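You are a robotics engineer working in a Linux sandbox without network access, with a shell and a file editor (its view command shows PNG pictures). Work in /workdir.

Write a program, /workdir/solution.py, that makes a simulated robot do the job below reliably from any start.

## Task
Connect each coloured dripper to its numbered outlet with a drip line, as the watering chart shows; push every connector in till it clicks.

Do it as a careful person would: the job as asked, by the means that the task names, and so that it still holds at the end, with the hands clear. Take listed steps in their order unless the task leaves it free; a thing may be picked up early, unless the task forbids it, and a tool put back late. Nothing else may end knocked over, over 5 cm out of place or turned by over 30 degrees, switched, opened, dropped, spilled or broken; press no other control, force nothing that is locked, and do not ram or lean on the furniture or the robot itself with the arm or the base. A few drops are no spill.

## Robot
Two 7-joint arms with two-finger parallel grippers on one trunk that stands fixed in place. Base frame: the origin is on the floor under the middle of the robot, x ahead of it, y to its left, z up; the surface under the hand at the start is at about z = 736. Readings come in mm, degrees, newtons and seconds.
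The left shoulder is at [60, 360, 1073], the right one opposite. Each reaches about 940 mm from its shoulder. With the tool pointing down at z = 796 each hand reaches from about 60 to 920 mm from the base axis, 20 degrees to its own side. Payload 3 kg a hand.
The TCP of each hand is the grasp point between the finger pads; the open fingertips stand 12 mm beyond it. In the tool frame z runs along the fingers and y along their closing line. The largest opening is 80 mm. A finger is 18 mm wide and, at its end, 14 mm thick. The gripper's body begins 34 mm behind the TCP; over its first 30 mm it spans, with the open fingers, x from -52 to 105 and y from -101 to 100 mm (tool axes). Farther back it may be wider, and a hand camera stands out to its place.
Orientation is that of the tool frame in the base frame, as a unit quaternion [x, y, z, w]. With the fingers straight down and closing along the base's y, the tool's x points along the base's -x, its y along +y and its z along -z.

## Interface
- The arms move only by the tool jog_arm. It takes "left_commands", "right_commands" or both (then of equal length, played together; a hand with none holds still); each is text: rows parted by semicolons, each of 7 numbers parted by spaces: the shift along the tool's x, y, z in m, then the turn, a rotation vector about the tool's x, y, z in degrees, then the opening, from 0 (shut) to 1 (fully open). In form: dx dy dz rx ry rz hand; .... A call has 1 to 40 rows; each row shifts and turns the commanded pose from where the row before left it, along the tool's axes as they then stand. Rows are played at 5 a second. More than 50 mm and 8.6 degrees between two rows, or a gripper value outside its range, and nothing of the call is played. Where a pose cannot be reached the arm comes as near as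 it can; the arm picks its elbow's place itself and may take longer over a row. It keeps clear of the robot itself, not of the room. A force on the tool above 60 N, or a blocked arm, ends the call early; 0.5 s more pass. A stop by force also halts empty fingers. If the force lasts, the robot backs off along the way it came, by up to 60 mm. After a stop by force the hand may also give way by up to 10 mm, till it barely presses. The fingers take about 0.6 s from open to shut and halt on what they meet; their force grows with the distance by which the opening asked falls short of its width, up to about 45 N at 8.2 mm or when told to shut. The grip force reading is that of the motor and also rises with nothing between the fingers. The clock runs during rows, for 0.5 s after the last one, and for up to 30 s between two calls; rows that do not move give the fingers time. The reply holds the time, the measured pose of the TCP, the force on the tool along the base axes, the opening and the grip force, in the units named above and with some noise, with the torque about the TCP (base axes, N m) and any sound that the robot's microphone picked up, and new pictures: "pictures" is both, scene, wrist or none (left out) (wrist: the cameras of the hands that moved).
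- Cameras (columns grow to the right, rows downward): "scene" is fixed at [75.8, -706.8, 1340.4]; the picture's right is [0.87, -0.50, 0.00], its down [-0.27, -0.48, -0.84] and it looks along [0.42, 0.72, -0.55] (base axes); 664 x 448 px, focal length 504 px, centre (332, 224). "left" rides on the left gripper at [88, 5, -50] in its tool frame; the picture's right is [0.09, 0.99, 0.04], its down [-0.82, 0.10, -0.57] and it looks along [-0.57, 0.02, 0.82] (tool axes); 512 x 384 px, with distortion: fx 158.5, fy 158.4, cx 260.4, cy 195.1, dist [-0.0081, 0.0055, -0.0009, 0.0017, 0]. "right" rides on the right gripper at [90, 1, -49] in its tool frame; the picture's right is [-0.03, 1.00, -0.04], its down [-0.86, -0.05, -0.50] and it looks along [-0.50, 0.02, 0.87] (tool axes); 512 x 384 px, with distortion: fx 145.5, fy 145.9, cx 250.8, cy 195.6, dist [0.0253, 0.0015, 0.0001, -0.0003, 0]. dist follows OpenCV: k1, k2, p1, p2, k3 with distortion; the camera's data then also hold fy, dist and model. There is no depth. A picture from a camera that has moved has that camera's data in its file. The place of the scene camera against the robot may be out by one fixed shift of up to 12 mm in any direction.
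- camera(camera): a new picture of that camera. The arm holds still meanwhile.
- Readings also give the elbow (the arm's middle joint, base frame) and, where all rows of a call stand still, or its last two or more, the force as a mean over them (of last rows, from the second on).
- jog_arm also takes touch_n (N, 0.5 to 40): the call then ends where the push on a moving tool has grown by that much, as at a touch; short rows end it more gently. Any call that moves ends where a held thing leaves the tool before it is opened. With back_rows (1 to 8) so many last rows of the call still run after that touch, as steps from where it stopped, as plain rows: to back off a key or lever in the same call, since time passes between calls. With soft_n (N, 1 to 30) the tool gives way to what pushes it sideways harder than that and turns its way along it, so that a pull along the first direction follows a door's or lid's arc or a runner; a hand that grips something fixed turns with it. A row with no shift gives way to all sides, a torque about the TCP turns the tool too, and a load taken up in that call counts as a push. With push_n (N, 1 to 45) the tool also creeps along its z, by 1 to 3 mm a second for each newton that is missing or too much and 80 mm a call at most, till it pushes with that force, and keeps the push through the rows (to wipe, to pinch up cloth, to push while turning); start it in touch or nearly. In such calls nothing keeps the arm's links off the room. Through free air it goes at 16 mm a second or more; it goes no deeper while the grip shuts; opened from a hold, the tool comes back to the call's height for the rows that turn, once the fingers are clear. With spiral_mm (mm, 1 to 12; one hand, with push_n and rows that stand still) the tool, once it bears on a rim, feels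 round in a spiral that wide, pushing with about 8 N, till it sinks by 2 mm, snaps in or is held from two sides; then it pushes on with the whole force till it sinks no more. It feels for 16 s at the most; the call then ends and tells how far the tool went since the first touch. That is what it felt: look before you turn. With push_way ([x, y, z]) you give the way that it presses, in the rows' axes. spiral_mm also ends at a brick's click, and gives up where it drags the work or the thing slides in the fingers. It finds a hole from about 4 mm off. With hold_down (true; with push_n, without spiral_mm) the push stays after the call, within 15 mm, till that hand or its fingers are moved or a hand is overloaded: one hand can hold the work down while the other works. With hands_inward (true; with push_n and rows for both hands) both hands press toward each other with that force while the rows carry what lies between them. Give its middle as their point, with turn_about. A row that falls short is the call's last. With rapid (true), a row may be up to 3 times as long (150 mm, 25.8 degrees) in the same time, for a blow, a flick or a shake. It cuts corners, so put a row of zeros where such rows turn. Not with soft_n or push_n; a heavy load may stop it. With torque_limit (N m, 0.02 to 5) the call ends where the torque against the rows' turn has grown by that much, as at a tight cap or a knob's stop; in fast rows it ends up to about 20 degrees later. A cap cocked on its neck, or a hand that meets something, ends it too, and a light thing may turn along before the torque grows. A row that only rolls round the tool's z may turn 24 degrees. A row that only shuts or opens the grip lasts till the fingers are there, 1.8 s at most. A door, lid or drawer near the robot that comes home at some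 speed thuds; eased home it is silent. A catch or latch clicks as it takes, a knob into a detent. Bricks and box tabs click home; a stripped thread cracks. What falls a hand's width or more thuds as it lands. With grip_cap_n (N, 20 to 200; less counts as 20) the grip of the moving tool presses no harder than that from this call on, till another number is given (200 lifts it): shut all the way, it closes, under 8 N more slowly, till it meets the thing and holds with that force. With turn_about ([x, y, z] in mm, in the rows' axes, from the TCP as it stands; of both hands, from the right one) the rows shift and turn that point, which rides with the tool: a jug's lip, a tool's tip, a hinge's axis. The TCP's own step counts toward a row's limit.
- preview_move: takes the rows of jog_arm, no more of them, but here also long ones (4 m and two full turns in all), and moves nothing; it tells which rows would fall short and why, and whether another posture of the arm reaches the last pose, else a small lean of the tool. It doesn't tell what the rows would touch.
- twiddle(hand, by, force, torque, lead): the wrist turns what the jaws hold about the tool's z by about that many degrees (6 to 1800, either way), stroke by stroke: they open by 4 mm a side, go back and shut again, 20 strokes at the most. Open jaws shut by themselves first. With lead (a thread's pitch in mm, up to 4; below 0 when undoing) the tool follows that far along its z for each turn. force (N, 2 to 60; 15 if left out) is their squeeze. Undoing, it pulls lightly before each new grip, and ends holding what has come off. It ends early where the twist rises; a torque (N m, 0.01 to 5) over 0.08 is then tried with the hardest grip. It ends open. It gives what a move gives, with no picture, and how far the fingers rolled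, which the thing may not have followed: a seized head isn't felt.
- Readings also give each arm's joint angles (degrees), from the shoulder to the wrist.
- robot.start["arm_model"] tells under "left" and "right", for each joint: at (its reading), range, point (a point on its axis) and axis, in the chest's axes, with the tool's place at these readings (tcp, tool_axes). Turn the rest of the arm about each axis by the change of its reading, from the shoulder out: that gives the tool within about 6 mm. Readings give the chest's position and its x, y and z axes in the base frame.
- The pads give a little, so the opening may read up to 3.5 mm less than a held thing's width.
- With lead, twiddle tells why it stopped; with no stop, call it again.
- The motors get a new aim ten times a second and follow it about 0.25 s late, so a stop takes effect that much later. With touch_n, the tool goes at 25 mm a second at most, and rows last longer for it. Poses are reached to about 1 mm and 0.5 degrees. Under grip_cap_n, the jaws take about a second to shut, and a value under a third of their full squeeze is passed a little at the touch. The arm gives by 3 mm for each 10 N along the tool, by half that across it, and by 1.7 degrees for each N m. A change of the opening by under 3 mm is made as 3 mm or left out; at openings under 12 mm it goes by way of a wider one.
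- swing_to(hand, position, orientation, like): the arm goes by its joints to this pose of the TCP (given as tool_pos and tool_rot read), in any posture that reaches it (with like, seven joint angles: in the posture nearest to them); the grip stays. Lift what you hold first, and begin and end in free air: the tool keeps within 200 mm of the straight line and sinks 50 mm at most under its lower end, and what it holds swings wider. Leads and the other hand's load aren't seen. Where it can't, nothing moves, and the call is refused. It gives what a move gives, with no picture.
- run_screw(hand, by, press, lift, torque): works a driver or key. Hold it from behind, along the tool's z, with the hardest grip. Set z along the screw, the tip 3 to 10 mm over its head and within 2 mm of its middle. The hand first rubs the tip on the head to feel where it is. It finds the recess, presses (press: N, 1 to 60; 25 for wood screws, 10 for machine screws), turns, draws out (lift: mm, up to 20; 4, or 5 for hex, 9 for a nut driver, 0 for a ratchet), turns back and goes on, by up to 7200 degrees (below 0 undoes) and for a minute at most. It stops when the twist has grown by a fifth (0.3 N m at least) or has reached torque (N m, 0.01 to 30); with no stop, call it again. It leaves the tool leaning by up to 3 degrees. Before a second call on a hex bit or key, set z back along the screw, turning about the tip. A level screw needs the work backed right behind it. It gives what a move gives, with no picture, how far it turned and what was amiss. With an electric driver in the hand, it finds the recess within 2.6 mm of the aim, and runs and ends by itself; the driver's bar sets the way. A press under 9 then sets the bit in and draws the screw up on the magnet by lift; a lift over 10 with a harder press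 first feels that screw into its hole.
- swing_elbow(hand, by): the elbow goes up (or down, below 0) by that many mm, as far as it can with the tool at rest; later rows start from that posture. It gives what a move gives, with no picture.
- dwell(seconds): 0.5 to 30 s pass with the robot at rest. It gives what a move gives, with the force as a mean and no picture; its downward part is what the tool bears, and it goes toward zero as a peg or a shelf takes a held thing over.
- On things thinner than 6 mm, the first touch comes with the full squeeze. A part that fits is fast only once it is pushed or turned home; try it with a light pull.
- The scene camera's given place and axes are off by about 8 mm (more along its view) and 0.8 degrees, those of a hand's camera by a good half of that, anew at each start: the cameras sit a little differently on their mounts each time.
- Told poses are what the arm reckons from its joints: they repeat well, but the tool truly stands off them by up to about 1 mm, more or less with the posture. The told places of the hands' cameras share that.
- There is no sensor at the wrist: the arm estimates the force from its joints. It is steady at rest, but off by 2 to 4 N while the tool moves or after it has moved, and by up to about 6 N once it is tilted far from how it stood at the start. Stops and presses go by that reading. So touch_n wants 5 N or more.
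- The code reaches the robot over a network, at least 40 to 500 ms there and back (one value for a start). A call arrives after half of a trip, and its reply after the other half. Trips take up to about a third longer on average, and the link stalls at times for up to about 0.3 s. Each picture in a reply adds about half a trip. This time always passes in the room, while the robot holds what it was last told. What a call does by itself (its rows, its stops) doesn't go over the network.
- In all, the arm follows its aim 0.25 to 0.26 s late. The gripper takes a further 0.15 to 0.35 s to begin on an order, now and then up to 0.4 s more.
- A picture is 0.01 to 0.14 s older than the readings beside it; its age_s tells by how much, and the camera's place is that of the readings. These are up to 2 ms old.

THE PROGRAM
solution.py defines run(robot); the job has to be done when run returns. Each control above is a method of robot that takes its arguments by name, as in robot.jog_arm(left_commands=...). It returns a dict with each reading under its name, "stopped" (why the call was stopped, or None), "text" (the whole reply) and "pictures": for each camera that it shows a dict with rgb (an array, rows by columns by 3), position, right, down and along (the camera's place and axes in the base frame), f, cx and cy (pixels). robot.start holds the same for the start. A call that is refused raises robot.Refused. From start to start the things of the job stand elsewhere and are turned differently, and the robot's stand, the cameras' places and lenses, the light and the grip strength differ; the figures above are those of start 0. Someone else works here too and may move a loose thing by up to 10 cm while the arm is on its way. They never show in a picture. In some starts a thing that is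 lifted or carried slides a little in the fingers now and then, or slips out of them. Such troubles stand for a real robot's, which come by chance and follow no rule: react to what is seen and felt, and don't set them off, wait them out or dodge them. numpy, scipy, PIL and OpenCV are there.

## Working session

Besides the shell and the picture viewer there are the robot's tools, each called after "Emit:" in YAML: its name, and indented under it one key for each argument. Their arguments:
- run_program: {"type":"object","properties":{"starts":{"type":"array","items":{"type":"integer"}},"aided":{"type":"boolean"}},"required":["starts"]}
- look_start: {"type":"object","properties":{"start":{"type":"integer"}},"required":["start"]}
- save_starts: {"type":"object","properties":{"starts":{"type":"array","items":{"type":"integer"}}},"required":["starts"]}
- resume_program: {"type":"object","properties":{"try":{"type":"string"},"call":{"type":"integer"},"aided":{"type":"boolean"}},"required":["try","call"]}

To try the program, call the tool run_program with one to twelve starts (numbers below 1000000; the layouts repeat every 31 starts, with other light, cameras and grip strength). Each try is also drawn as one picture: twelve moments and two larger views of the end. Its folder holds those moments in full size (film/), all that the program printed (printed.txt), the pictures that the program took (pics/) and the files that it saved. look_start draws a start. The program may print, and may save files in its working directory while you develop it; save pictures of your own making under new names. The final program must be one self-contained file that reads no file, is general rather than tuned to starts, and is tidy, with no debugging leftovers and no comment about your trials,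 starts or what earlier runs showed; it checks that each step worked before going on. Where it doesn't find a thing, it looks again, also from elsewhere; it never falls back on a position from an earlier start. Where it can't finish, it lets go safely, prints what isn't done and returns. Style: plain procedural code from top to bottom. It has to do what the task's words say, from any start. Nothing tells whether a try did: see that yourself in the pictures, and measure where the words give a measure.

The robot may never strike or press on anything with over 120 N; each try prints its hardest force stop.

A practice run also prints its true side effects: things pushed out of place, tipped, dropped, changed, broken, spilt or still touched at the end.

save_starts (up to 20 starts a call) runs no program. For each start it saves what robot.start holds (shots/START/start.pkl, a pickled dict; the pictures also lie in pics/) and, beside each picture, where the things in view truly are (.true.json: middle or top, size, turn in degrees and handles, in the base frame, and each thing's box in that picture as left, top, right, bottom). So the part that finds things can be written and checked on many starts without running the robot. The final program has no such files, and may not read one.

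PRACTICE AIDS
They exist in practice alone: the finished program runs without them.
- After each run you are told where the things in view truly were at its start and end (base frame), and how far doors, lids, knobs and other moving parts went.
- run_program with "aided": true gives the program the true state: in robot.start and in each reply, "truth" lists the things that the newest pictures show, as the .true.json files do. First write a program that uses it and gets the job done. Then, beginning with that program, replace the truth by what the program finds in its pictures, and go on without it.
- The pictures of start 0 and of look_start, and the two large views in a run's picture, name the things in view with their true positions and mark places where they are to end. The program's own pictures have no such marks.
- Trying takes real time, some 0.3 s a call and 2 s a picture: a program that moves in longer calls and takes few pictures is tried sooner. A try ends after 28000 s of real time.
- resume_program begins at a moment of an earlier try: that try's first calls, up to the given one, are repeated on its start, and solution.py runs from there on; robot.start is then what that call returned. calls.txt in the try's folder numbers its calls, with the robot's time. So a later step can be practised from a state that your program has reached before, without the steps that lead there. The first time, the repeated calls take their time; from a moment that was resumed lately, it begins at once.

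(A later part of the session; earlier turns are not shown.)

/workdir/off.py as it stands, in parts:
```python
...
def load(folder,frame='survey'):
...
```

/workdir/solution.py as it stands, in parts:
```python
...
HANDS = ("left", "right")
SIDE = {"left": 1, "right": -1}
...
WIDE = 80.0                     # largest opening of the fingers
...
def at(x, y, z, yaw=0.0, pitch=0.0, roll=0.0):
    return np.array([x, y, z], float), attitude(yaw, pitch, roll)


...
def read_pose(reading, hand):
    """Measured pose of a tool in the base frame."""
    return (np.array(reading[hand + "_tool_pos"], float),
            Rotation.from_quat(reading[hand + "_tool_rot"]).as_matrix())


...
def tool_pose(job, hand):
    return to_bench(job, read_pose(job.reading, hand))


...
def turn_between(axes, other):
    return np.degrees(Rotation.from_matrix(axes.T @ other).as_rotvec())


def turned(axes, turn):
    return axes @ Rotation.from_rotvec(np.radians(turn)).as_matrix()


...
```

```bash
cd /workdir && cat > uw3.py <<'EOF'
import pickle,sys,glob,numpy as np
np.set_printoptions(precision=0,suppress=True,linewidth=200)
for run in sys.argv[1:]:
    L=pickle.load(open(run+'/log.pkl','rb'))
    m=[r[1] for k,r in L if k=='mark'][-1]; R=[r for k,r in L if k=='reply']
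    b=lambda p:(np.array(p)-m['origin'])@m['axes']
    for h in ('left','right'):
        J=[(n,r) for n,r in enumerate(R) if h+'_joint angles' in r]
        was=False
        for i,(n,r) in enumerate(J):
            bad=r[h+'_joint angles'][5]<-10
            if bad and not was:
                print(run,h)
                for n2,r2 in J[i-4:i+2]:
                    print('  ',n2,[w for w in r2['who'] if w not in('play','move')][-3:],np.array(r2[h+'_joint angles']),b(r2[h+'_tool_pos']))
            was=bad
EOF
python3 uw3.py runs/02[1-4]* | sed 's/  */ /g'
```

```text
runs/021_start32 left
 5 ['run', 'calibrate', 'look_from'] [ 20. 8. 5. 152. -26. 12. 53.] [-115. 173. 117.]
 6 ['run', 'calibrate', 'look_from'] [ -0. 2. 24. 147. 45. 38. -13.] [-131. 163. 158.]
 7 ['run', 'calibrate', 'look_from'] [ 3. 11. 31. 130. -12. 60. -4.] [-130. 134. 173.]
 8 ['run', 'calibrate', 'look_from'] [ -6. 8. 22. 131. 6. 66. 16.] [-96. 234. 192.]
 9 ['run', 'find_ports', 'look_from'] [ 54. 30. -59. 153. -57. -27. 67.] [-67. 343. 90.]
 10 ['run', 'find_ports', 'look_from'] [ 64. 27. -54. 152. -49. -18. 70.] [-66. 258. 90.]
runs/021_start32 left
 86 ['connect_once', 'share_line', 'carry'] [ 31. 2. -30. 161. 3. 18. 35.] [-126. 384. 105.]
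 87 ['connect_once', 'share_line', 'carry'] [ 30. 2. -30. 161. 3. 18. 35.] [-126. 385. 105.]
 88 ['connect_once', 'plug_in', 'carry'] [ 26. 8. -23. 159. 10. 5. 16.] [-94. 385. 96.]
 89 ['connect_once', 'plug_in', 'carry'] [ 5. 14. -3. 157. 11. -7. 0.] [-62. 385. 88.]
 90 ['connect_once', 'plug_in', 'carry'] [ 0. 16. 0. 156. 7. -11. -3.] [-50. 384. 85.]
 92 ['connect_once', 'plug_in', 'carry'] [ 0. 20. 0. 152. 7. -8. -3.] [-37. 385. 69.]
runs/021_start32 right
 8 ['run', 'calibrate', 'look_from'] [ 22. 11. -5. 125. 7. 69. 9.] [ -94. -186. 193.]
 9 ['run', 'find_ports', 'look_from'] [ 64. 31. -24. 127. -29. 7. 70.] [-65. 46. 89.]
 10 ['run', 'find_ports', 'look_from'] [ 63. 27. -31. 136. -33. -0. 67.] [-65. -34. 91.]
 11 ['run', 'find_ports', 'look_from'] [ 60. 25. -37. 143. -37. -8. 63.] [ -64. -114. 90.]
 12 ['run', 'find_ports', 'look_from'] [ 52. 24. -40. 148. -41. -14. 57.] [ -64. -195. 90.]
 13 ['run', 'find_ports', 'look_from'] [ 39. 24. -39. 149. -47. -19. 51.] [ -63. -274. 90.]
runs/021_start32 right
 565 ['survey', 'look_down', 'look_from'] [ 20. 20. 6. 115. 10. 74. 19.] [-95. -87. 180.]
 566 ['survey', 'look_down', 'look_from'] [26. 33. 9. 94. 10. 79. 27.] [-54. 20. 180.]
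 567 ['take', 'rake', 'touch_down'] [ 34. 24. -16. 143. -31. -3. 48.] [ -57. -162. 70.]
 568 ['take', 'rake', 'touch_down'] [ 37. 32. -19. 140. -29. -9. 49.] [ -56. -162. 25.]
 569 ['take', 'rake', 'touch_down'] [ 37. 34. -19. 139. -29. -10. 49.] [ -55. -161. 15.]
 570 ['take_first_end', 'take', 'rake'] [ 19. 27. 0. 146. -28. 3. 44.] [-125. -161. 14.]
runs/021_start37 left
 5 ['run', 'calibrate', 'look_from'] [ 12. 10. 10. 149. -24. 14. 48.] [-114. 188. 116.]
 6 ['run', 'calibrate', 'look_from'] [-13. 6. 32. 144. 40. 38. -12.] [-129. 178. 156.]
 7 ['run', 'calibrate', 'look_from'] [ -4. 14. 35. 127. -15. 61. -5.] [-128. 148. 171.]
 8 ['run', 'calibrate', 'look_from'] [-12. 11. 26. 126. 3. 68. 17.] [-95. 249. 192.]
 9 ['run', 'find_ports', 'look_from'] [ 40. 26. -47. 150. -53. -22. 58.] [-65. 358. 90.]
 10 ['run', 'find_ports', 'look_from'] [ 50. 25. -44. 149. -44. -15. 61.] [-64. 274. 90.]
runs/021_start37 right
 8 ['run', 'calibrate', 'look_from'] [ 23. 17. -5. 116. 7. 72. 10.] [ -93. -171. 192.]
 9 ['run', 'find_ports', 'look_from'] [ 62. 33. -24. 124. -18. 7. 57.] [-64. 32. 90.]
 10 ['run', 'find_ports', 'look_from'] [ 57. 29. -26. 133. -20. 0. 52.] [-63. -48. 90.]
 11 ['run', 'find_ports', 'look_from'] [ 49. 26. -26. 139. -23. -6. 47.] [ -63. -127. 90.]
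 12 ['run', 'find_ports', 'look_from'] [ 38. 24. -25. 143. -28. -11. 41.] [ -62. -206. 90.]
 13 ['run', 'find_ports', 'look_from'] [ 19. 23. -18. 144. -35. -12. 36.] [ -61. -287. 90.]
runs/021_start37 right
 29 ['survey', 'look_down', 'look_from'] [-11. 19. 18. 116. -4. 76. 5.] [ -95. -299. 180.]
 30 ['survey', 'look_down', 'look_from'] [ -3. 28. 20. 104. -2. 79. 15.] [ -55. -193. 180.]
 31 ['survey', 'look_down', 'look_from'] [ 4. 27. 24. 107. 1. 76. 24.] [-95. -86. 180.]
 32 ['survey', 'look_down', 'look_from'] [13. 42. 26. 84. -1. 84. 33.] [-55. 20. 180.]
 33 ['clear_row', 'rake', 'touch_down'] [ 21. 36. -25. 135. -34. -26. 36.] [ -4. -321. 70.]
 34 ['clear_row', 'rake', 'touch_down'] [ 22. 44. -25. 132. -29. -31. 35.] [ -3. -321. 25.]
runs/021_start37 right
 446 ['survey', 'look_down', 'look_from'] [ 20. 26. -6. 104. 8. 80. 7.] [ -56. -193. 180.]
 447 ['survey', 'look_down', 'look_from'] [ 27. 25. -1. 106. 11. 77. 17.] [-94. -87. 180.]
 448 ['survey', 'look_down', 'look_from'] [31. 39. 2. 84. 13. 84. 25.] [-56. 20. 179.]
 449 ['take', 'rake', 'touch_down'] [ -3. 25. 6. 142. 14. -6. -16.] [ -49. -344. 70.]
 450 ['take', 'rake', 'touch_down'] [ -4. 33. 7. 139. 13. -12. -16.] [ -48. -343. 25.]
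 451 ['take', 'rake', 'touch_down'] [ -2. 35. 6. 138. 13. -13. -16.] [ -48. -343. 16.]
runs/021_start38 left
 5 ['run', 'calibrate', 'look_from'] [ 5. 4. 8. 158. -24. 10. 40.] [-119. 194. 118.]
 6 ['run', 'calibrate', 'look_from'] [ -6. -1. 17. 150. 42. 43. -21.] [-134. 184. 159.]
 7 ['run', 'calibrate', 'look_from'] [ 2. 4. 22. 139. -10. 57. -14.] [-134. 154. 173.]
 8 ['run', 'calibrate', 'look_from'] [ -6. 5. 12. 134. 4. 66. 8.] [-99. 254. 193.]
 9 ['run', 'find_ports', 'look_from'] [ -2. 17. -11. 159. -17. -20. 11.] [-69. 364. 90.]
 10 ['run', 'find_ports', 'look_from'] [ 20. 17. -14. 159. 3. -19. 10.] [-69. 279. 89.]
runs/021_start38 left
 93 ['connect_once', 'share_line', 'carry'] [ 33. 5. -42. 158. 9. 18. 22.] [-125. 385. 105.]
 94 ['connect_once', 'share_line', 'carry'] [ 33. 5. -42. 158. 9. 18. 22.] [-125. 385. 105.]
 95 ['connect_once', 'plug_in', 'carry'] [ 25. 11. -28. 156. 30. 7. -7.] [-93. 385. 95.]
 96 ['connect_once', 'plug_in', 'carry'] [-11. 16. 9. 151. 48. -5. -40.] [-61. 385. 85.]
 97 ['connect_once', 'plug_in', 'carry'] [-26. 20. 24. 150. 45. -11. -46.] [-50. 386. 82.]
 99 ['connect_once', 'plug_in', 'carry'] [-13. 22. 11. 146. 45. -6. -45.] [-37. 385. 66.]
runs/021_start38 right
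 9 ['run', 'find_ports', 'look_from'] [ 65. 36. -20. 116. -21. 13. 65.] [-68. 43. 91.]
 10 ['run', 'find_ports', 'look_from'] [ 62. 31. -24. 127. -24. 6. 62.] [-69. -37. 90.]
 11 ['run', 'find_ports', 'look_from'] [ 58. 28. -28. 135. -27. -2. 58.] [ -69. -118. 90.]
 12 ['run', 'find_ports', 'look_from'] [ 53. 26. -31. 142. -30. -8. 52.] [ -68. -198. 90.]
 13 ['run', 'find_ports', 'look_from'] [ 41. 24. -30. 146. -35. -13. 46.] [ -69. -278. 90.]
 14 ['run', 'read_chart', 'look_from'] [ 14. 5. 16. 138. -9. 15. 11.] [ -61. -130. 230.]
runs/021_start38 right
 554 ['survey', 'look_down', 'look_from'] [ 15. 18. -3. 117. 5. 75. 5.] [ -95. -298. 181.]
 555 ['survey', 'look_down', 'look_from'] [ 22. 28. -1. 102. 9. 80. 13.] [ -55. -192. 180.]
 556 ['survey', 'look_down', 'look_from'] [ 29. 28. 4. 102. 12. 78. 22.] [-95. -86. 180.]
 557 ['survey', 'look_down', 'look_from'] [33. 44. 6. 75. 12. 86. 30.] [-54. 20. 180.]
 558 ['take', 'rake', 'touch_down'] [ 40. 30. -23. 137. -23. -11. 40.] [ -30. -239. 71.]
 559 ['take', 'rake', 'touch_down'] [ 40. 39. -23. 134. -20. -16. 41.] [ -30. -239. 26.]
runs/021_start40 right
 29 ['survey', 'look_down', 'look_from'] [ 7. 21. -7. 112. 7. 77. 6.] [ -95. -299. 180.]
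 30 ['survey', 'look_down', 'look_from'] [13. 32. -4. 95. 11. 82. 14.] [ -56. -192. 179.]
 31 ['survey', 'look_down', 'look_from'] [19. 32. -0. 94. 14. 81. 23.] [-96. -87. 180.]
 32 ['survey', 'look_down', 'look_from'] [23. 52. 2. 61. 14. 92. 32.] [-55. 20. 180.]
 33 ['clear_row', 'rake', 'touch_down'] [ 34. 38. -30. 133. -16. -18. 41.] [ -12. -252. 71.]
 34 ['clear_row', 'rake', 'touch_down'] [ 33. 46. -28. 129. -14. -22. 42.] [ -11. -252. 26.]
runs/021_start41 left
 5 ['run', 'calibrate', 'look_from'] [ -5. 4. 11. 159. -23. 8. 37.] [-102. 196. 100.]
 6 ['run', 'calibrate', 'look_from'] [-12. -2. 17. 151. 41. 43. -23.] [-116. 185. 141.]
 7 ['run', 'calibrate', 'look_from'] [ -5. 3. 23. 140. -11. 56. -15.] [-115. 155. 155.]
 8 ['run', 'calibrate', 'look_from'] [-13. 4. 13. 134. 3. 66. 6.] [-81. 256. 176.]
 9 ['run', 'find_ports', 'look_from'] [-31. 13. 16. 160. 1. -17. -9.] [-51. 365. 90.]
 10 ['run', 'find_ports', 'look_from'] [ -6. 13. 10. 160. 23. -17. -12.] [-51. 280. 89.]
runs/021_start65 left
 142 ['connect_once', 'share_line', 'carry'] [-51. -12. 62. 169. 33. 21. 16.] [-125. 385. 105.]
 143 ['connect_once', 'share_line', 'carry'] [-51. -12. 62. 169. 33. 21. 16.] [-125. 385. 105.]
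 144 ['connect_once', 'share_line', 'carry'] [-51. -12. 62. 169. 33. 21. 16.] [-125. 385. 105.]
 145 ['connect_once', 'plug_in', 'carry'] [-76. -2. 79. 170. 1. 4. 24.] [-93. 385. 95.]
 146 ['connect_once', 'plug_in', 'carry'] [-161. -8. 162. 167. -5. -11. 13.] [-61. 385. 85.]
 147 ['connect_once', 'plug_in', 'carry'] [-164. -11. 163. 166. -10. -16. 12.] [-51. 385. 81.]
runs/021_start65 left
 261 ['connect_once', 'share_line', 'carry'] [ 81. -9. -68. 166. -24. 20. 72.] [-125. 285. 105.]
 262 ['connect_once', 'share_line', 'carry'] [ 81. -9. -68. 166. -24. 20. 72.] [-125. 285. 105.]
 263 ['connect_once', 'plug_in', 'carry'] [ 85. 4. -66. 166. -3. 7. 44.] [-93. 286. 95.]
 264 ['connect_once', 'plug_in', 'carry'] [ 56. 11. -36. 164. 0. -8. 27.] [-60. 285. 85.]
 265 ['connect_once', 'plug_in', 'carry'] [ 51. 14. -33. 163. -4. -13. 26.] [-50. 285. 82.]
 267 ['connect_once', 'plug_in', 'carry'] [ 43. 18. -26. 160. -8. -12. 28.] [-36. 285. 66.]
runs/021_start65 right
 29 ['survey', 'look_down', 'look_from'] [ 20. 0. -16. 141. 2. 69. 1.] [ -95. -298. 179.]
 30 ['survey', 'look_down', 'look_from'] [ 25. 8. -10. 130. 9. 71. 9.] [ -55. -192. 180.]
 31 ['survey', 'look_down', 'look_from'] [ 32. 8. -3. 130. 15. 69. 18.] [-95. -87. 180.]
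 32 ['survey', 'look_down', 'look_from'] [ 39. 21. -4. 112. 18. 74. 25.] [-55. 20. 180.]
 33 ['clear_row', 'rake', 'touch_down'] [ 89. 41. -56. 137. -54. -12. 103.] [-17. -12. 71.]
 34 ['clear_row', 'rake', 'touch_down'] [ 88. 50. -52. 136. -41. -18. 96.] [-17. -11. 26.]
runs/021_start65 right
 616 ['take_second_end', 'take', 'raise_elbow'] [-105. -9. 108. 165. 35. 14. 4.] [-125. -359. 81.]
 617 ['take_second_end', 'tug', 'carry'] [-77. -11. 76. 166. 32. 20. 2.] [-125. -384. 105.]
 618 ['connect_once', 'take_second_end', 'tug'] [-83. -9. 75. 165. 27. 19. 0.] [-125. -412. 104.]
 619 ['connect_once', 'take_second_end', 'tug'] [-76. -11. 74. 166. 32. 20. 2.] [-125. -385. 106.]
 620 ['connect_once', 'plug_in', 'carry'] [-133. -15. 162. 159. 24. -10. 4.] [ -50. -185. 82.]
 622 ['connect_once', 'plug_in', 'carry'] [-140. -18. 165. 156. 15. -10. 10.] [ -38. -185. 66.]
runs/021_start65 right
 618 ['connect_once', 'take_second_end', 'tug'] [-83. -9. 75. 165. 27. 19. 0.] [-125. -412. 104.]
 619 ['connect_once', 'take_second_end', 'tug'] [-76. -11. 74. 166. 32. 20. 2.] [-125. -385. 106.]
 620 ['connect_once', 'plug_in', 'carry'] [-133. -15. 162. 159. 24. -10. 4.] [ -50. -185. 82.]
 622 ['connect_once', 'plug_in', 'carry'] [-140. -18. 165. 156. 15. -10. 10.] [ -38. -185. 66.]
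 623 ['connect_once', 'plug_in', 'carry'] [-142. -22. 165. 155. 5. -12. 18.] [ -33. -185. 48.]
 624 ['connect_once', 'plug_in', 'push'] [-148. -22. 165. 150. -18. -5. 34.] [ -15. -185. 47.]
runs/022_start122 right
 8 ['run', 'calibrate', 'look_from'] [ 13. 7. 3. 131. 12. 65. 20.] [ -82. -159. 180.]
 9 ['run', 'find_ports', 'look_from'] [ 53. 27. -18. 126. -39. 15. 85.] [-55. 35. 90.]
 10 ['run', 'find_ports', 'look_from'] [ 54. 22. -27. 137. -48. 8. 88.] [-54. -45. 90.]
 11 ['run', 'find_ports', 'look_from'] [ 58. 20. -40. 144. -61. -0. 93.] [ -54. -125. 90.]
 12 ['run', 'find_ports', 'look_from'] [ 70. 26. -63. 151. -64. -15. 91.] [ -52. -206. 90.]
 13 ['run', 'find_ports', 'look_from'] [ 64. 29. -69. 156. -58. -25. 76.] [ -52. -285. 91.]
runs/022_start122 right
 349 ['survey', 'look_down', 'look_from'] [ 24. 12. -13. 124. 14. 73. 14.] [ -54. -191. 179.]
 350 ['survey', 'look_down', 'look_from'] [ 29. 14. -7. 122. 19. 72. 23.] [-94. -87. 180.]
 351 ['survey', 'look_down', 'look_from'] [34. 29. -6. 99. 22. 78. 29.] [-55. 20. 179.]
 352 ['take', 'rake', 'touch_down'] [ 22. 15. -27. 153. -70. -5. 79.] [ -64. -277. 70.]
 353 ['take', 'rake', 'touch_down'] [ 45. 33. -48. 150. -64. -22. 82.] [ -63. -277. 26.]
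 354 ['take', 'rake', 'touch_down'] [ 45. 37. -48. 149. -61. -24. 81.] [ -63. -277. 14.]
runs/022_start31 left
 5 ['run', 'calibrate', 'look_from'] [ 15. 11. 8. 147. -22. 14. 45.] [-111. 196. 114.]
 6 ['run', 'calibrate', 'look_from'] [-11. 7. 32. 142. 38. 39. -13.] [-126. 185. 154.]
 7 ['run', 'calibrate', 'look_from'] [ 0. 15. 32. 126. -15. 62. -6.] [-126. 156. 169.]
 8 ['run', 'calibrate', 'look_from'] [ -8. 13. 23. 124. 2. 69. 16.] [-92. 257. 189.]
 9 ['run', 'find_ports', 'look_from'] [ 29. 22. -34. 150. -44. -17. 46.] [-63. 366. 90.]
 10 ['run', 'find_ports', 'look_from'] [ 46. 23. -37. 149. -32. -13. 48.] [-62. 281. 90.]
runs/022_start31 left
 87 ['connect_once', 'share_line', 'carry'] [ 42. 8. -37. 153. 13. 21. 27.] [-124. 385. 105.]
 88 ['connect_once', 'plug_in', 'carry'] [ 37. 13. -30. 152. 23. 10. 6.] [-92. 385. 96.]
 89 ['connect_once', 'plug_in', 'carry'] [ 14. 17. -6. 149. 31. -2. -18.] [-60. 385. 88.]
 90 ['connect_once', 'plug_in', 'carry'] [ 3. 19. 4. 148. 30. -7. -23.] [-49. 385. 84.]
 92 ['connect_once', 'plug_in', 'carry'] [ 0. 23. 7. 146. 29. -10. -23.] [-37. 385. 70.]
 93 ['connect_once', 'plug_in', 'carry'] [ -1. 27. 8. 144. 28. -12. -23.] [-33. 385. 52.]
runs/022_start31 left
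 176 ['connect_once', 'plug_in', 'carry'] [ 51. 15. -32. 149. 18. 11. 23.] [-93. 285. 95.]
 177 ['connect_once', 'plug_in', 'carry'] [ 37. 20. -18. 147. 20. -1. 6.] [-61. 285. 85.]
 178 ['connect_once', 'plug_in', 'carry'] [ 30. 21. -12. 146. 18. -5. 2.] [-50. 285. 82.]
 180 ['connect_once', 'plug_in', 'carry'] [ 28. 25. -11. 144. 17. -8. 2.] [-37. 285. 67.]
 181 ['connect_once', 'plug_in', 'carry'] [ 26. 28. -8. 142. 17. -10. 2.] [-33. 284. 50.]
 182 ['connect_once', 'plug_in', 'push'] [ 25. 29. -9. 138. 16. -3. 2.] [-17. 284. 48.]
runs/022_start31 right
 8 ['run', 'calibrate', 'look_from'] [ 26. 14. -10. 121. 10. 70. 10.] [ -88. -163. 189.]
 9 ['run', 'find_ports', 'look_from'] [ 64. 32. -27. 126. -20. 7. 62.] [-61. 43. 90.]
 10 ['run', 'find_ports', 'look_from'] [ 61. 28. -30. 136. -23. -0. 58.] [-59. -38. 90.]
 11 ['run', 'find_ports', 'look_from'] [ 54. 25. -33. 143. -26. -7. 52.] [ -59. -117. 89.]
 12 ['run', 'find_ports', 'look_from'] [ 43. 22. -32. 148. -31. -12. 46.] [ -58. -197. 90.]
 13 ['run', 'find_ports', 'look_from'] [ 27. 21. -28. 149. -38. -15. 41.] [ -58. -277. 90.]
runs/022_start31 right
 378 ['survey', 'look_down', 'look_from'] [ 32. 15. -30. 124. 8. 74. -4.] [ -95. -299. 180.]
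 379 ['survey', 'look_down', 'look_from'] [ 37. 23. -26. 111. 15. 78. 3.] [ -55. -192. 180.]
 380 ['survey', 'look_down', 'look_from'] [ 43. 22. -21. 113. 18. 76. 13.] [-95. -86. 180.]
 381 ['survey', 'look_down', 'look_from'] [ 45. 35. -17. 91. 23. 84. 19.] [-55. 20. 180.]
 382 ['take', 'rake', 'touch_down'] [ 15. 23. -4. 146. 15. -11. -4.] [ -42. -260. 70.]
 383 ['take', 'rake', 'touch_down'] [ 12. 32. -0. 144. 13. -17. -3.] [ -42. -260. 26.]
runs/022_start45 right
 9 ['run', 'find_ports', 'look_from'] [ 55. 39. -23. 111. -13. 17. 61.] [-66. 47. 89.]
 10 ['run', 'find_ports', 'look_from'] [ 54. 33. -26. 124. -16. 8. 58.] [-65. -34. 90.]
 11 ['run', 'find_ports', 'look_from'] [ 50. 29. -29. 134. -18. 1. 54.] [ -65. -114. 90.]
 12 ['run', 'find_ports', 'look_from'] [ 42. 25. -30. 141. -21. -5. 48.] [ -66. -194. 90.]
< truncated lines 188-509 >
...'set_aside', 'lower_and_release'] [-115. -18. 125. 174. 45. -4. 51.] [-165. -413. 59.]
 269 ['take', 'set_aside', 'lower_and_release'] [-149. -24. 154. 172. 30. -15. 62.] [-166. -413. 19.]
 270 ['set_aside', 'lower_and_release', 'set_fingers'] [-149. -24. 154. 172. 30. -15. 62.] [-166. -413. 19.]
runs/023_start59 right
 425 ['take_second_end', 'take', 'raise_elbow'] [106. 11. -90. 168. 39. 18. 11.] [-125. -300. 80.]
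 426 ['take_second_end', 'tug', 'carry'] [ 109. 16. -109. 167. 38. 25. -2.] [-125. -384. 105.]
 427 ['connect_once', 'take_second_end', 'tug'] [ 102. 14. -108. 166. 34. 24. -4.] [-124. -414. 105.]
 428 ['connect_once', 'take_second_end', 'tug'] [ 108. 17. -108. 167. 39. 26. -4.] [-126. -385. 105.]
 429 ['connect_once', 'plug_in', 'carry'] [ 49. 13. -20. 162. 25. -12. 5.] [ -51. -185. 82.]
 431 ['connect_once', 'plug_in', 'carry'] [ 46. 15. -19. 156. 23. -0. 4.] [ -37. -185. 66.]
runs/023_start59 right
 444 ['survey', 'look_down', 'look_from'] [ 42. 6. -26. 134. 10. 71. 9.] [ -55. -192. 180.]
 445 ['survey', 'look_down', 'look_from'] [ 48. 6. -18. 134. 16. 69. 18.] [-95. -86. 179.]
 446 ['survey', 'look_down', 'look_from'] [ 54. 20. -18. 115. 23. 74. 22.] [-55. 20. 180.]
 447 ['take', 'rake', 'touch_down'] [ 47. 15. -30. 153. -68. -3. 86.] [ -62. -142. 70.]
 448 ['take', 'rake', 'touch_down'] [ 67. 33. -47. 150. -60. -18. 88.] [ -61. -142. 26.]
 449 ['take', 'rake', 'touch_down'] [ 68. 36. -47. 150. -58. -21. 88.] [ -60. -142. 15.]
runs/023_start61 left
 5 ['run', 'calibrate', 'look_from'] [ -2. -2. 17. 167. -24. 7. 45.] [-102. 194. 118.]
 6 ['run', 'calibrate', 'look_from'] [ 19. -9. -5. 161. 45. 39. -20.] [-116. 185. 157.]
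 7 ['run', 'calibrate', 'look_from'] [ 21. -3. 7. 148. -6. 55. -12.] [-116. 155. 172.]
 8 ['run', 'calibrate', 'look_from'] [ 10. -4. -4. 145. 6. 64. 9.] [-81. 255. 192.]
 9 ['run', 'find_ports', 'look_from'] [ -2. 13. -10. 169. -11. -26. 5.] [-50. 364. 90.]
 10 ['run', 'find_ports', 'look_from'] [ 18. 13. -7. 168. 13. -25. 4.] [-52. 279. 90.]
runs/023_start61 left
 92 ['connect_once', 'share_line', 'carry'] [ 42. -10. -57. 169. -25. 22. 51.] [-125. 357. 105.]
 93 ['connect_once', 'share_line', 'carry'] [ 39. -10. -59. 169. -26. 22. 47.] [-125. 386. 104.]
 94 ['connect_once', 'share_line', 'carry'] [ 39. -10. -59. 169. -26. 22. 47.] [-125. 386. 104.]
 95 ['connect_once', 'plug_in', 'carry'] [ 48. -0. -63. 170. -15. 4. 26.] [-93. 385. 96.]
 96 ['connect_once', 'plug_in', 'carry'] [-52. 15. 53. 161. 67. -16. -58.] [-61. 385. 88.]
 97 ['connect_once', 'plug_in', 'carry'] [-62. 22. 60. 162. 55. -23. -56.] [-51. 384. 86.]
runs/023_start61 left
 200 ['connect_once', 'share_line', 'carry'] [ 68. -12. -69. 168. -28. 23. 67.] [-126. 273. 105.]
 201 ['connect_once', 'share_line', 'carry'] [ 66. -12. -69. 168. -29. 23. 66.] [-125. 285. 105.]
 202 ['connect_once', 'share_line', 'carry'] [ 66. -12. -69. 168. -29. 23. 66.] [-125. 285. 105.]
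 203 ['connect_once', 'plug_in', 'carry'] [ 74. 1. -73. 169. -20. 6. 48.] [-93. 285. 96.]
 204 ['connect_once', 'plug_in', 'carry'] [ 42. 10. -38. 168. -11. -11. 27.] [-60. 285. 89.]
 205 ['connect_once', 'plug_in', 'carry'] [ 39. 14. -36. 167. -14. -18. 25.] [-49. 284. 86.]
runs/023_start61 left
 312 ['share_line', 'take_second_end', 'tug'] [ 55. 8. -17. 151. 12. 25. 68.] [-125. 64. 105.]
 313 ['share_line', 'take_second_end', 'tug'] [ 56. 10. -16. 147. 13. 26. 70.] [-125. 37. 104.]
 314 ['connect_once', 'share_line', 'carry'] [ 46. -1. -24. 163. 4. 22. 59.] [-125. 184. 105.]
 315 ['connect_once', 'share_line', 'carry'] [ 46. -1. -24. 163. 4. 22. 59.] [-125. 184. 104.]
 316 ['connect_once', 'plug_in', 'carry'] [ 63. 19. -49. 159. -35. -12. 60.] [-49. 185. 82.]
 318 ['connect_once', 'plug_in', 'carry'] [ 42. 19. -30. 155. -38. -7. 59.] [-36. 185. 67.]
runs/023_start61 right
 8 ['run', 'calibrate', 'look_from'] [ 33. 12. -5. 124. 11. 68. 16.] [ -84. -165. 192.]
 9 ['run', 'find_ports', 'look_from'] [ 73. 32. -25. 124. -24. 11. 70.] [-54. 40. 91.]
 10 ['run', 'find_ports', 'look_from'] [ 72. 28. -31. 134. -28. 3. 68.] [-53. -40. 90.]
 11 ['run', 'find_ports', 'look_from'] [ 70. 26. -37. 143. -32. -5. 65.] [ -54. -120. 90.]
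 12 ['run', 'find_ports', 'look_from'] [ 66. 24. -42. 149. -35. -12. 59.] [ -54. -200. 90.]
 13 ['run', 'find_ports', 'look_from'] [ 55. 24. -44. 152. -40. -18. 53.] [ -55. -280. 90.]
runs/024_start122 right
 8 ['run', 'calibrate', 'look_from'] [ 13. 7. 3. 130. 12. 65. 20.] [ -83. -159. 180.]
 9 ['run', 'find_ports', 'look_from'] [ 52. 27. -18. 126. -39. 16. 85.] [-55. 35. 90.]
 10 ['run', 'find_ports', 'look_from'] [ 54. 22. -27. 137. -50. 7. 90.] [-54. -46. 90.]
 11 ['run', 'find_ports', 'look_from'] [ 58. 20. -41. 144. -63. -0. 95.] [ -53. -126. 90.]
 12 ['run', 'find_ports', 'look_from'] [ 67. 24. -61. 151. -64. -13. 90.] [ -52. -206. 91.]
 13 ['run', 'find_ports', 'look_from'] [ 64. 30. -69. 156. -61. -25. 78.] [ -52. -286. 89.]
runs/024_start122 right
 640 ['take_second_end', 'take', 'raise_elbow'] [-122. -1. 107. 167. 5. 13. 26.] [-125. -425. 80.]
 641 ['take_second_end', 'tug', 'carry'] [-140. 12. 108. 165. -32. 21. 45.] [-125. -464. 104.]
 642 ['connect_once', 'take_second_end', 'tug'] [-139. 11. 103. 164. -31. 22. 40.] [-124. -494. 104.]
 643 ['connect_once', 'take_second_end', 'tug'] [-140. 13. 108. 165. -33. 23. 45.] [-126. -466. 106.]
 644 ['plug_in', 'insert', 'carry'] [-154. -13. 165. 160. 19. -11. 3.] [ -51. -285. 82.]
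 646 ['plug_in', 'insert', 'carry'] [-159. -16. 165. 157. 6. -8. 13.] [ -37. -286. 66.]
runs/024_start51 left
 116 ['connect_once', 'share_line', 'carry'] [ 50. -9. -48. 170. -18. 21. 55.] [-125. 386. 104.]
 117 ['connect_once', 'share_line', 'carry'] [ 50. -9. -48. 170. -18. 21. 55.] [-125. 386. 104.]
 118 ['insert', 'carry', 'raise_elbow'] [ 50. -9. -48. 170. -18. 21. 55.] [-125. 386. 104.]
 119 ['plug_in', 'insert', 'carry'] [ 50. -1. -48. 169. -23. 6. 46.] [-93. 386. 96.]
 120 ['plug_in', 'insert', 'carry'] [ 43. 9. -41. 167. -24. -11. 34.] [-60. 385. 87.]
 121 ['plug_in', 'insert', 'carry'] [ 42. 13. -40. 166. -26. -16. 31.] [-50. 385. 84.]
runs/024_start51 left
 279 ['connect_once', 'share_line', 'carry'] [-96. 6. 117. 165. -10. 22. 66.] [-126. 285. 104.]
 280 ['connect_once', 'share_line', 'carry'] [-96. 6. 117. 165. -10. 22. 67.] [-126. 285. 104.]
 281 ['plug_in', 'insert', 'carry'] [-94. -5. 120. 164. -0. 9. 47.] [-92. 285. 95.]
 282 ['plug_in', 'insert', 'carry'] [-114. -13. 140. 163. 1. -6. 32.] [-60. 285. 85.]
 283 ['plug_in', 'insert', 'carry'] [-119. -15. 143. 163. -3. -12. 30.] [-50. 285. 82.]
 285 ['plug_in', 'insert', 'carry'] [-131. -18. 153. 159. -8. -9. 33.] [-37. 285. 66.]
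runs/024_start51 left
 281 ['plug_in', 'insert', 'carry'] [-94. -5. 120. 164. -0. 9. 47.] [-92. 285. 95.]
 282 ['plug_in', 'insert', 'carry'] [-114. -13. 140. 163. 1. -6. 32.] [-60. 285. 85.]
 283 ['plug_in', 'insert', 'carry'] [-119. -15. 143. 163. -3. -12. 30.] [-50. 285. 82.]
 285 ['plug_in', 'insert', 'carry'] [-131. -18. 153. 159. -8. -9. 33.] [-37. 285. 66.]
 286 ['plug_in', 'insert', 'carry'] [-135. -22. 156. 157. -9. -12. 34.] [-32. 285. 48.]
 287 ['plug_in', 'insert', 'push'] [-145. -20. 164. 153. -13. -5. 33.] [-19. 285. 50.]
runs/024_start51 right
 155 ['take', 'survey', 'look_down'] [ 27. 5. -15. 135. 8. 70. 7.] [ -55. -193. 180.]
 156 ['take', 'survey', 'look_down'] [ 33. 4. -8. 136. 14. 68. 16.] [-95. -86. 180.]
 157 ['take', 'survey', 'look_down'] [ 42. 17. -8. 118. 19. 72. 22.] [-56. 20. 181.]
 158 ['take', 'rake', 'touch_down'] [ 64. 23. -39. 146. -66. -5. 96.] [-47. -53. 71.]
 159 ['take', 'rake', 'touch_down'] [ 74. 37. -46. 145. -54. -17. 92.] [-45. -53. 26.]
 160 ['take', 'rake', 'touch_down'] [ 74. 40. -46. 144. -52. -19. 92.] [-46. -53. 15.]
runs/024_start51 right
 349 ['take', 'survey', 'look_down'] [ 6. -2. -6. 144. -1. 68. -1.] [ -95. -299. 179.]
 350 ['take', 'survey', 'look_down'] [ 12. 5. 0. 135. 6. 70. 8.] [ -55. -192. 180.]
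 351 ['take', 'survey', 'look_down'] [ 18. 4. 7. 136. 13. 67. 17.] [-96. -87. 180.]
 352 ['take', 'survey', 'look_down'] [ 23. 17. 11. 119. 14. 70. 26.] [-55. 20. 180.]
 353 ['take', 'rake', 'touch_down'] [ 3. 15. -13. 165. -19. -19. 10.] [ -52. -320. 70.]
 354 ['take', 'rake', 'touch_down'] [ 4. 26. -12. 162. -17. -27. 9.] [ -53. -320. 26.]
runs/024_start51 right
 366 ['take', 'grasp', 'look_down'] [-46. 5. 39. 150. -7. 41. -1.] [ -67. -333. 114.]
 367 ['take', 'grasp', 'look_down'] [-49. 6. 33. 148. -12. 42. -7.] [ -67. -403. 115.]
 368 ['take_first_end', 'take', 'grasp'] [-116. -22. 112. 171. -23. -5. 98.] [-127. -363. 59.]
 369 ['take_first_end', 'take', 'grasp'] [-127. -23. 121. 169. -24. -7. 98.] [-128. -363. 45.]
 370 ['take_first_end', 'take', 'grasp'] [-134. -27. 129. 168. -24. -11. 100.] [-128. -363. 26.]
 371 ['take_first_end', 'take', 'grasp'] [-136. -31. 132. 167. -24. -14. 101.] [-128. -363. 14.]
runs/024_start51 right
 553 ['take', 'survey', 'look_down'] [-56. 7. 48. 135. -9. 70. -1.] [ -54. -355. 180.]
 554 ['take', 'survey', 'look_down'] [-62. 4. 40. 138. -14. 68. -13.] [ -94. -465. 180.]
 555 ['take', 'grasp', 'look_down'] [-58. 0. 42. 155. -7. 39. -10.] [-102. -393. 115.]
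 556 ['take', 'grasp', 'look_down'] [-62. 5. 36. 150. -14. 40. -14.] [-102. -462. 114.]
 557 ['take_second_end', 'take', 'grasp'] [ 25. 16. -27. 173. 37. -17. 32.] [-162. -423. 60.]
 558 ['take_second_end', 'take', 'grasp'] [ 14. 18. -21. 173. 26. -19. 38.] [-163. -423. 45.]
runs/024_start82 left
 171 ['connect_once', 'share_line', 'carry'] [-136. 9. 139. 170. -15. 21. 54.] [-125. 386. 105.]
 172 ['connect_once', 'share_line', 'carry'] [-136. 9. 139. 170. -15. 21. 54.] [-125. 386. 105.]
 173 ['insert', 'carry', 'raise_elbow'] [-136. 9. 139. 170. -15. 21. 54.] [-125. 386. 105.]
 174 ['plug_in', 'insert', 'carry'] [-134. 1. 137. 169. -22. 6. 46.] [-93. 386. 95.]
 175 ['plug_in', 'insert', 'carry'] [-134. -10. 136. 167. -29. -11. 38.] [-60. 385. 85.]
 176 ['plug_in', 'insert', 'carry'] [-135. -15. 136. 166. -31. -18. 36.] [-51. 385. 82.]
runs/024_start82 left
 451 ['connect_once', 'share_line', 'carry'] [-52. -15. 86. 163. 40. 27. 32.] [-126. 285. 104.]
 452 ['connect_once', 'share_line', 'carry'] [-52. -15. 86. 163. 40. 27. 32.] [-126. 285. 104.]
 453 ['plug_in', 'insert', 'carry'] [-75. -12. 110. 162. 35. 11. 22.] [-94. 285. 95.]
 454 ['plug_in', 'insert', 'carry'] [-117. -13. 152. 160. 41. -6. 1.] [-61. 285. 85.]
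 455 ['plug_in', 'insert', 'carry'] [-133. -14. 165. 161. 32. -13. 2.] [-50. 285. 82.]
 457 ['plug_in', 'insert', 'carry'] [-137. -17. 165. 158. 20. -9. 9.] [-37. 286. 65.]
runs/024_start82 left
 453 ['plug_in', 'insert', 'carry'] [-75. -12. 110. 162. 35. 11. 22.] [-94. 285. 95.]
 454 ['plug_in', 'insert', 'carry'] [-117. -13. 152. 160. 41. -6. 1.] [-61. 285. 85.]
 455 ['plug_in', 'insert', 'carry'] [-133. -14. 165. 161. 32. -13. 2.] [-50. 285. 82.]
 457 ['plug_in', 'insert', 'carry'] [-137. -17. 165. 158. 20. -9. 9.] [-37. 286. 65.]
 458 ['plug_in', 'insert', 'carry'] [-140. -21. 165. 157. 8. -12. 19.] [-32. 286. 47.]
 459 ['plug_in', 'insert', 'push'] [-142. -22. 164. 154. 2. -7. 22.] [-17. 286. 47.]
runs/024_start82 right
 271 ['take', 'survey', 'look_down'] [ 5. -2. -6. 144. -1. 68. -1.] [ -95. -300. 180.]
 272 ['take', 'survey', 'look_down'] [ 11. 5. 1. 135. 6. 70. 8.] [ -55. -193. 180.]
 273 ['take', 'survey', 'look_down'] [ 18. 4. 8. 136. 13. 68. 17.] [-95. -87. 180.]
 274 ['take', 'survey', 'look_down'] [ 23. 17. 11. 119. 14. 71. 26.] [-55. 20. 180.]
 275 ['take', 'rake', 'touch_down'] [ 10. 14. -24. 164. -41. -14. 28.] [ -65. -319. 69.]
 276 ['take', 'rake', 'touch_down'] [ 13. 25. -25. 161. -35. -23. 26.] [ -64. -318. 29.]
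runs/024_start82 right
 308 ['take', 'survey', 'look_down'] [ 124. -14. -112. 135. -6. 70. 18.] [ -55. -193. 180.]
 309 ['take', 'survey', 'look_down'] [ 133. -15. -107. 136. -1. 66. 28.] [-95. -86. 181.]
 310 ['take', 'survey', 'look_down'] [ 154. -35. -116. 118. -14. 71. 47.] [-55. 20. 179.]
 311 ['take', 'rake', 'touch_down'] [ 164. -9. -165. 167. 19. -6. -20.] [ -85. -319. 69.]
 312 ['take', 'rake', 'touch_down'] [ 159. -21. -157. 163. 32. -15. -33.] [ -84. -318. 28.]
 313 ['take_first_end', 'take', 'rake'] [ 160. -20. -158. 159. 51. -6. -46.] [ -85. -333. 27.]
runs/024_start82 right
 734 ['take', 'nudge', 'touch_down'] [ 3. 2. -19. 170. 6. 8. -52.] [-142. -389. 73.]
 735 ['take', 'nudge', 'touch_down'] [-14. 15. 3. 167. 26. -2. -67.] [-142. -389. 27.]
 736 ['take', 'nudge', 'touch_down'] [-15. 17. 4. 166. 26. -3. -67.] [-142. -389. 18.]
 737 ['take_second_end', 'take', 'nudge'] [-16. 16. 15. 172. 28. -9. -59.] [-174. -331. 18.]
 738 ['take', 'nudge', 'withdraw'] [ -59. 23. 61. 142. 141. -33. -174.] [-125. -332. 115.]
 739 ['take', 'nudge', 'withdraw'] [ -37. 17. 35. 134. 162. -33. -168.] [-100. -332. 130.]
runs/024_start91 right
 8 ['run', 'calibrate', 'look_from'] [ 11. 6. 5. 131. 11. 65. 19.] [ -85. -166. 179.]
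 9 ['run', 'find_ports', 'look_from'] [ 50. 26. -17. 128. -44. 15. 88.] [-57. 24. 91.]
 10 ['run', 'find_ports', 'look_from'] [ 50. 21. -25. 138. -53. 8. 91.] [-56. -56. 90.]
 11 ['run', 'find_ports', 'look_from'] [ 53. 18. -38. 144. -68. 0. 98.] [ -55. -136. 90.]
 12 ['run', 'find_ports', 'look_from'] [ 72. 31. -68. 149. -73. -20. 100.] [ -54. -215. 90.]
 13 ['run', 'find_ports', 'look_from'] [ 63. 30. -70. 157. -58. -26. 74.] [ -53. -296. 90.]
runs/024_start91 right
 472 ['take', 'survey', 'look_down'] [ 10. 12. 1. 124. 11. 72. 16.] [ -54. -192. 180.]
 473 ['take', 'survey', 'look_down'] [ 16. 14. 7. 122. 16. 70. 26.] [-95. -86. 180.]
 474 ['take', 'survey', 'look_down'] [ 20. 28. 9. 100. 15. 76. 34.] [-55. 20. 180.]
 475 ['take', 'rake', 'touch_down'] [ 3. 11. -9. 158. -48. -1. 54.] [ -75. -295. 69.]
 476 ['take', 'rake', 'touch_down'] [ 23. 24. -29. 154. -55. -12. 64.] [ -75. -295. 25.]
 477 ['take', 'rake', 'touch_down'] [ 27. 27. -32. 154. -52. -15. 64.] [ -76. -295. 14.]
runs/024_start91 right
 547 ['take_second_end', 'take', 'raise_elbow'] [-98. -11. 99. 165. 39. 17. 10.] [-125. -382. 80.]
 548 ['take_second_end', 'tug', 'carry'] [-90. -14. 76. 165. 37. 23. -2.] [-126. -464. 105.]
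 549 ['connect_once', 'take_second_end', 'tug'] [-96. -12. 76. 164. 32. 22. -3.] [-125. -490. 104.]
 550 ['connect_once', 'take_second_end', 'tug'] [-90. -14. 75. 165. 36. 23. -2.] [-125. -466. 105.]
 551 ['plug_in', 'insert', 'carry'] [-154. -13. 165. 160. 22. -11. 2.] [ -49. -285. 82.]
 553 ['plug_in', 'insert', 'carry'] [-156. -16. 164. 157. 11. -8. 10.] [ -36. -285. 66.]
runs/024_start91 right
 549 ['connect_once', 'take_second_end', 'tug'] [-96. -12. 76. 164. 32. 22. -3.] [-125. -490. 104.]
 550 ['connect_once', 'take_second_end', 'tug'] [-90. -14. 75. 165. 36. 23. -2.] [-125. -466. 105.]
 551 ['plug_in', 'insert', 'carry'] [-154. -13. 165. 160. 22. -11. 2.] [ -49. -285. 82.]
 553 ['plug_in', 'insert', 'carry'] [-156. -16. 164. 157. 11. -8. 10.] [ -36. -285. 66.]
 554 ['plug_in', 'insert', 'carry'] [-161. -20. 165. 155. -3. -10. 20.] [ -33. -285. 48.]
 555 ['plug_in', 'insert', 'push'] [-164. -21. 164. 151. -18. -5. 32.] [ -15. -285. 47.]
```

```bash
cd /workdir && python3 - <<'EOF'
import pickle,numpy as np
for run in ['021_start65','022_start50','023_start58','024_start82']:
    L=pickle.load(open('runs/'+run+'/log.pkl','rb')); R=[r for k,r in L if k=='reply']
    for n,r in enumerate(R):
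        if r['call'][0]=='swing_to':
            h=r['call'][1]['hand']; k=n-1
            while 'unwind' in R[k]['who']: k-=1
            print(run,h,'before',k,'swing',n,R[k]['time'],np.round(R[n-1][h+'_joint angles']))
    m=[r[1] for k,r in L if k=='mark'][-1]
    pickle.dump(m,open('exp/state_%s.pkl'%run,'wb'))
EOF
sed -n '1,3p;150,153p' runs/021_start65/calls.txt | cut -c1-150; ls exp
```

```text
021_start65 left before 163 swing 165 346.4 [-111.  -27.   99.  150. -121.  -33.  119.]
021_start65 right before 181 swing 183 385.0 [-131.   49.  144.  146.  -27.   78.   28.]
021_start65 right before 295 swing 297 671.6 [-130.   49.  144.  146.  -27.   79.   29.]
021_start65 left before 522 swing 529 1152.6 [-139.   41.  159.  147.  -14.   73.   31.]
021_start65 right before 632 swing 634 1451.9 [-131.   48.  144.  146.  -27.   78.   28.]
022_start50 left before 22 swing 26 48.5 [ 134.   52. -144.  148.   28.   79.  -17.]
022_start50 left before 256 swing 258 616.8 [-132.  -35.  117.  140. -110.  -33.  119.]
023_start58 right before 27 swing 29 60.9 [-136.   48.  138.  144.  -31.   78.   27.]
023_start58 right before 93 swing 95 228.2 [-70. -54.  47. 142.  37.  82. -35.]
023_start58 right before 298 swing 300 722.6 [-137.   47.  138.  143.  -30.   78.   26.]
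023_start58 right before 554 swing 556 1354.6 [  43.   25.  -62.  138. -138.  -33.  119.]
024_start82 right before 27 swing 29 59.5 [-133.   54.  143.  148.  -30.   81.   27.]
024_start82 right before 57 swing 59 131.4 [ 150.    6. -162.  174.  -58.   -6.   46.]
024_start82 left before 195 swing 202 407.5 [-136.   40.  162.  147.  -12.   72.   34.]
024_start82 right before 266 swing 268 556.4 [ 131.   54. -143.  148.   30.   81.  -31.]
024_start82 left before 474 swing 479 1009.1 [-127.   43.  152.  149.  -20.   72.   40.]
024_start82 left before 623 swing 630 1317.2 [-131.   41.  157.  147.  -16.   73.   37.]
024_start82 right before 649 swing 651 1364.9 [-132.   55.  142.  148.  -31.   82.   28.]
024_start82 right before 728 swing 730 1583.2 [ 131.   54. -143.  148.   30.   81.  -31.]
024_start82 right before 741 swing 743 1616.6 [ -34.   16.   32.  134.  164.  -33. -170.]
1 1.7 s jog_arm
2 4.1 s jog_arm
3 6.7 s jog_arm
150 325.1 s jog_arm
151 332.2 s jog_arm
152 333.6 s jog_arm
153 336.0 s jog_arm
base.py
e1.py
e2.py
e3.py
e4.py
e5.py
elbow.py
press.py
src_v1
src_v2
src_v3
src_v4
state_021_start65.pkl
state_022_start50.pkl
state_023_start58.pkl
state_024_start82.pkl
```

View /workdir/start0/pics/000_scene.png

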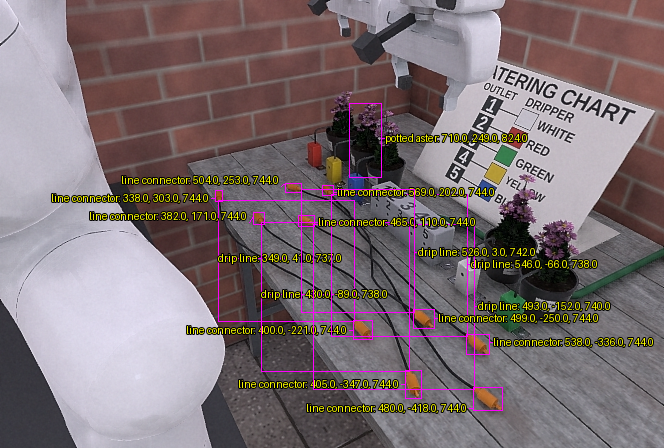

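```bash
cd /workdir && cat > exp/e6.py <<'EOF'

import glob as _glob
def _run(robot):
    best=None
    for f in _glob.glob('/workdir/exp/state_*.pkl'):
        if _WHICH in f: best=_pickle.load(open(f,'rb'))
    job=SimpleNamespace(**best); job.robot=robot; job.reading=dict(robot.start,pictures={})
    job.aim={h:read_pose(robot.start,h) for h in HANDS}
    job.opening={h:(0 if robot.start[h+'_opening']<18 else WIDE) for h in HANDS}
    hand=max(HANDS,key=lambda h:abs(robot.start[h+'_joint angles'][4])+abs(robot.start[h+'_joint angles'][2])/3)
    sh=(np.array([60,360*SIDE[hand],1073])-job.origin)@job.axes
    def preview(goal):
        here=tool_pose(job,hand); shift,rot=goal[0]-here[0],turn_between(here[1],goal[1]); n=12
        rows=[np.r_[shift@turned(here[1],rot*k/n)/1000,rot]/n for k in range(n)]
        r=robot._r.preview_move(**{hand+'_commands':'; '.join(' '.join(f'{v:.5f}' for v in [*row,1]) for row in rows)})
        return r['text'].replace('\n',' ')[:130]
    print(hand,np.round(robot.start[hand+'_joint angles']))
    for dx,z in ((420,380),(510,400)):
        for pitch in (0,30,50,70):
            for yaw in (0,):
                print(dx,z,pitch,yaw,preview(at(sh[0]+dx,300*SIDE[hand],z,yaw,pitch)))
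EOF
mk(){ cat src/[a-y]_*.py src/zz_debug.py $1 > solution.py; echo "_WHICH='$2'" >> solution.py; }; mk exp/e6.py 021_start65
```

```text
(no output)
```

Emit:
resume_program:
  try: "021_start65"
  call: 163
  aided: true

```text
start 65: the program ran to its end; ended at 348 s after 8 calls; force stops 0; side effects: drip line0 b is still touched; picture: runs/026_start65/film.png
truly, at the start (base frame, mm): drip line middle [262.0, 59.0, 741.0]; line connector middle [281.0, 323.0, 746.0], turned -18.0 degrees; line connector middle [282.0, -209.0, 746.0], turned -176.0 degrees; drip line middle [370.0, -65.0, 741.0]; line connector middle [287.0, 173.0, 746.0], turned 39.0 degrees; line connector middle [330.0, -321.0, 746.0], turned 164.0 degrees; drip line middle [450.0, 183.0, 742.0]; line connector middle [393.0, 436.0, 746.0], turned -132.0 degrees; line connector middle [482.0, -83.0, 746.0], turned -4.0 degrees; drip line middle [439.0, -26.0, 742.0]; line connector middle [446.0, 244.0, 747.0], turned -122.0 degrees; line connector middle [435.0, -297.0, 746.0], turned 2.0 degrees; drip line middle [423.0, 71.0, 741.0]; line connector middle [428.0, 342.0, 747.0], turned -95.0 degrees; line connector middle [423.0, -199.0, 746.0], turned 169.0 degrees; potted aster middle [622.0, -208.0, 840.0], turned -131.0 degrees
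truly, at the end (base frame, mm): drip line middle [374.0, 155.0, 769.0]; line connector middle [419.0, -77.0, 811.0], turned -63.0 degrees; drip line middle [370.0, -65.0, 741.0]; line connector middle [288.0, 174.0, 746.0], turned 40.0 degrees; line connector middle [331.0, -322.0, 746.0], turned 163.0 degrees; drip line middle [438.0, 181.0, 742.0]; line connector middle [392.0, 436.0, 746.0], turned -132.0 degrees; line connector middle [440.0, -87.0, 746.0], turned -4.0 degrees; drip line middle [436.0, -26.0, 742.0]; line connector middle [448.0, 244.0, 747.0], turned -156.0 degrees; line connector middle [436.0, -296.0, 746.0], turned 0.0 degrees; drip line middle [423.0, 71.0, 741.0]; line connector middle [428.0, 342.0, 747.0], turned -104.0 degrees; line connector middle [424.0, -199.0, 746.0], turned 156.0 degrees; potted aster middle [600.0, 363.0, 825.0], turned -64.0 degrees; potted aster middle [594.0, 254.0, 826.0], turned -155.0 degrees
left [-112.  -27.  100.  150. -121.  -32.  119.]
420 380 0 0 left hand would fall short: row 1, 2, 3, 4, 5, 6, 7, 8, 9, 10, 11, 12 (row 1: joint 6, 7 at its end (1 is at the shoulder); short 
420 380 30 0 left hand would fall short: row 1, 2, 3, 4, 5, 6, 7, 8, 9, 10, 11, 12 (row 1: joint 6, 7 at its end (1 is at the shoulder); short 
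420 380 50 0 left hand would fall short: row 4 (row 4: joint 6, 7 at its end (1 is at the shoulder); short by 26.0 mm and 3.0 degrees; another 
420 380 70 0 left hand would fall short: row 8, 9, 10, 11, 12 (row 8: the arm would meet the robot's body; short by 11.0 mm and 2.0 degrees; an
510 400 0 0 left hand would fall short: row 1, 2, 3, 4, 5, 6, 7, 8, 9, 10, 11, 12 (row 1: joint 6, 7 at its end (1 is at the shoulder); short 
510 400 30 0 left hand would fall short: row 1, 2, 3, 4, 5, 6, 7, 8, 9, 10, 11, 12 (row 1: joint 6, 7 at its end (1 is at the shoulder); short 
510 400 50 0 left hand would fall short: row 2, 4, 7 (row 2: joint 6, 7 at its end (1 is at the shoulder); short by 31.0 mm and 3.0 degrees; an
510 400 70 0 every row is in reach
```

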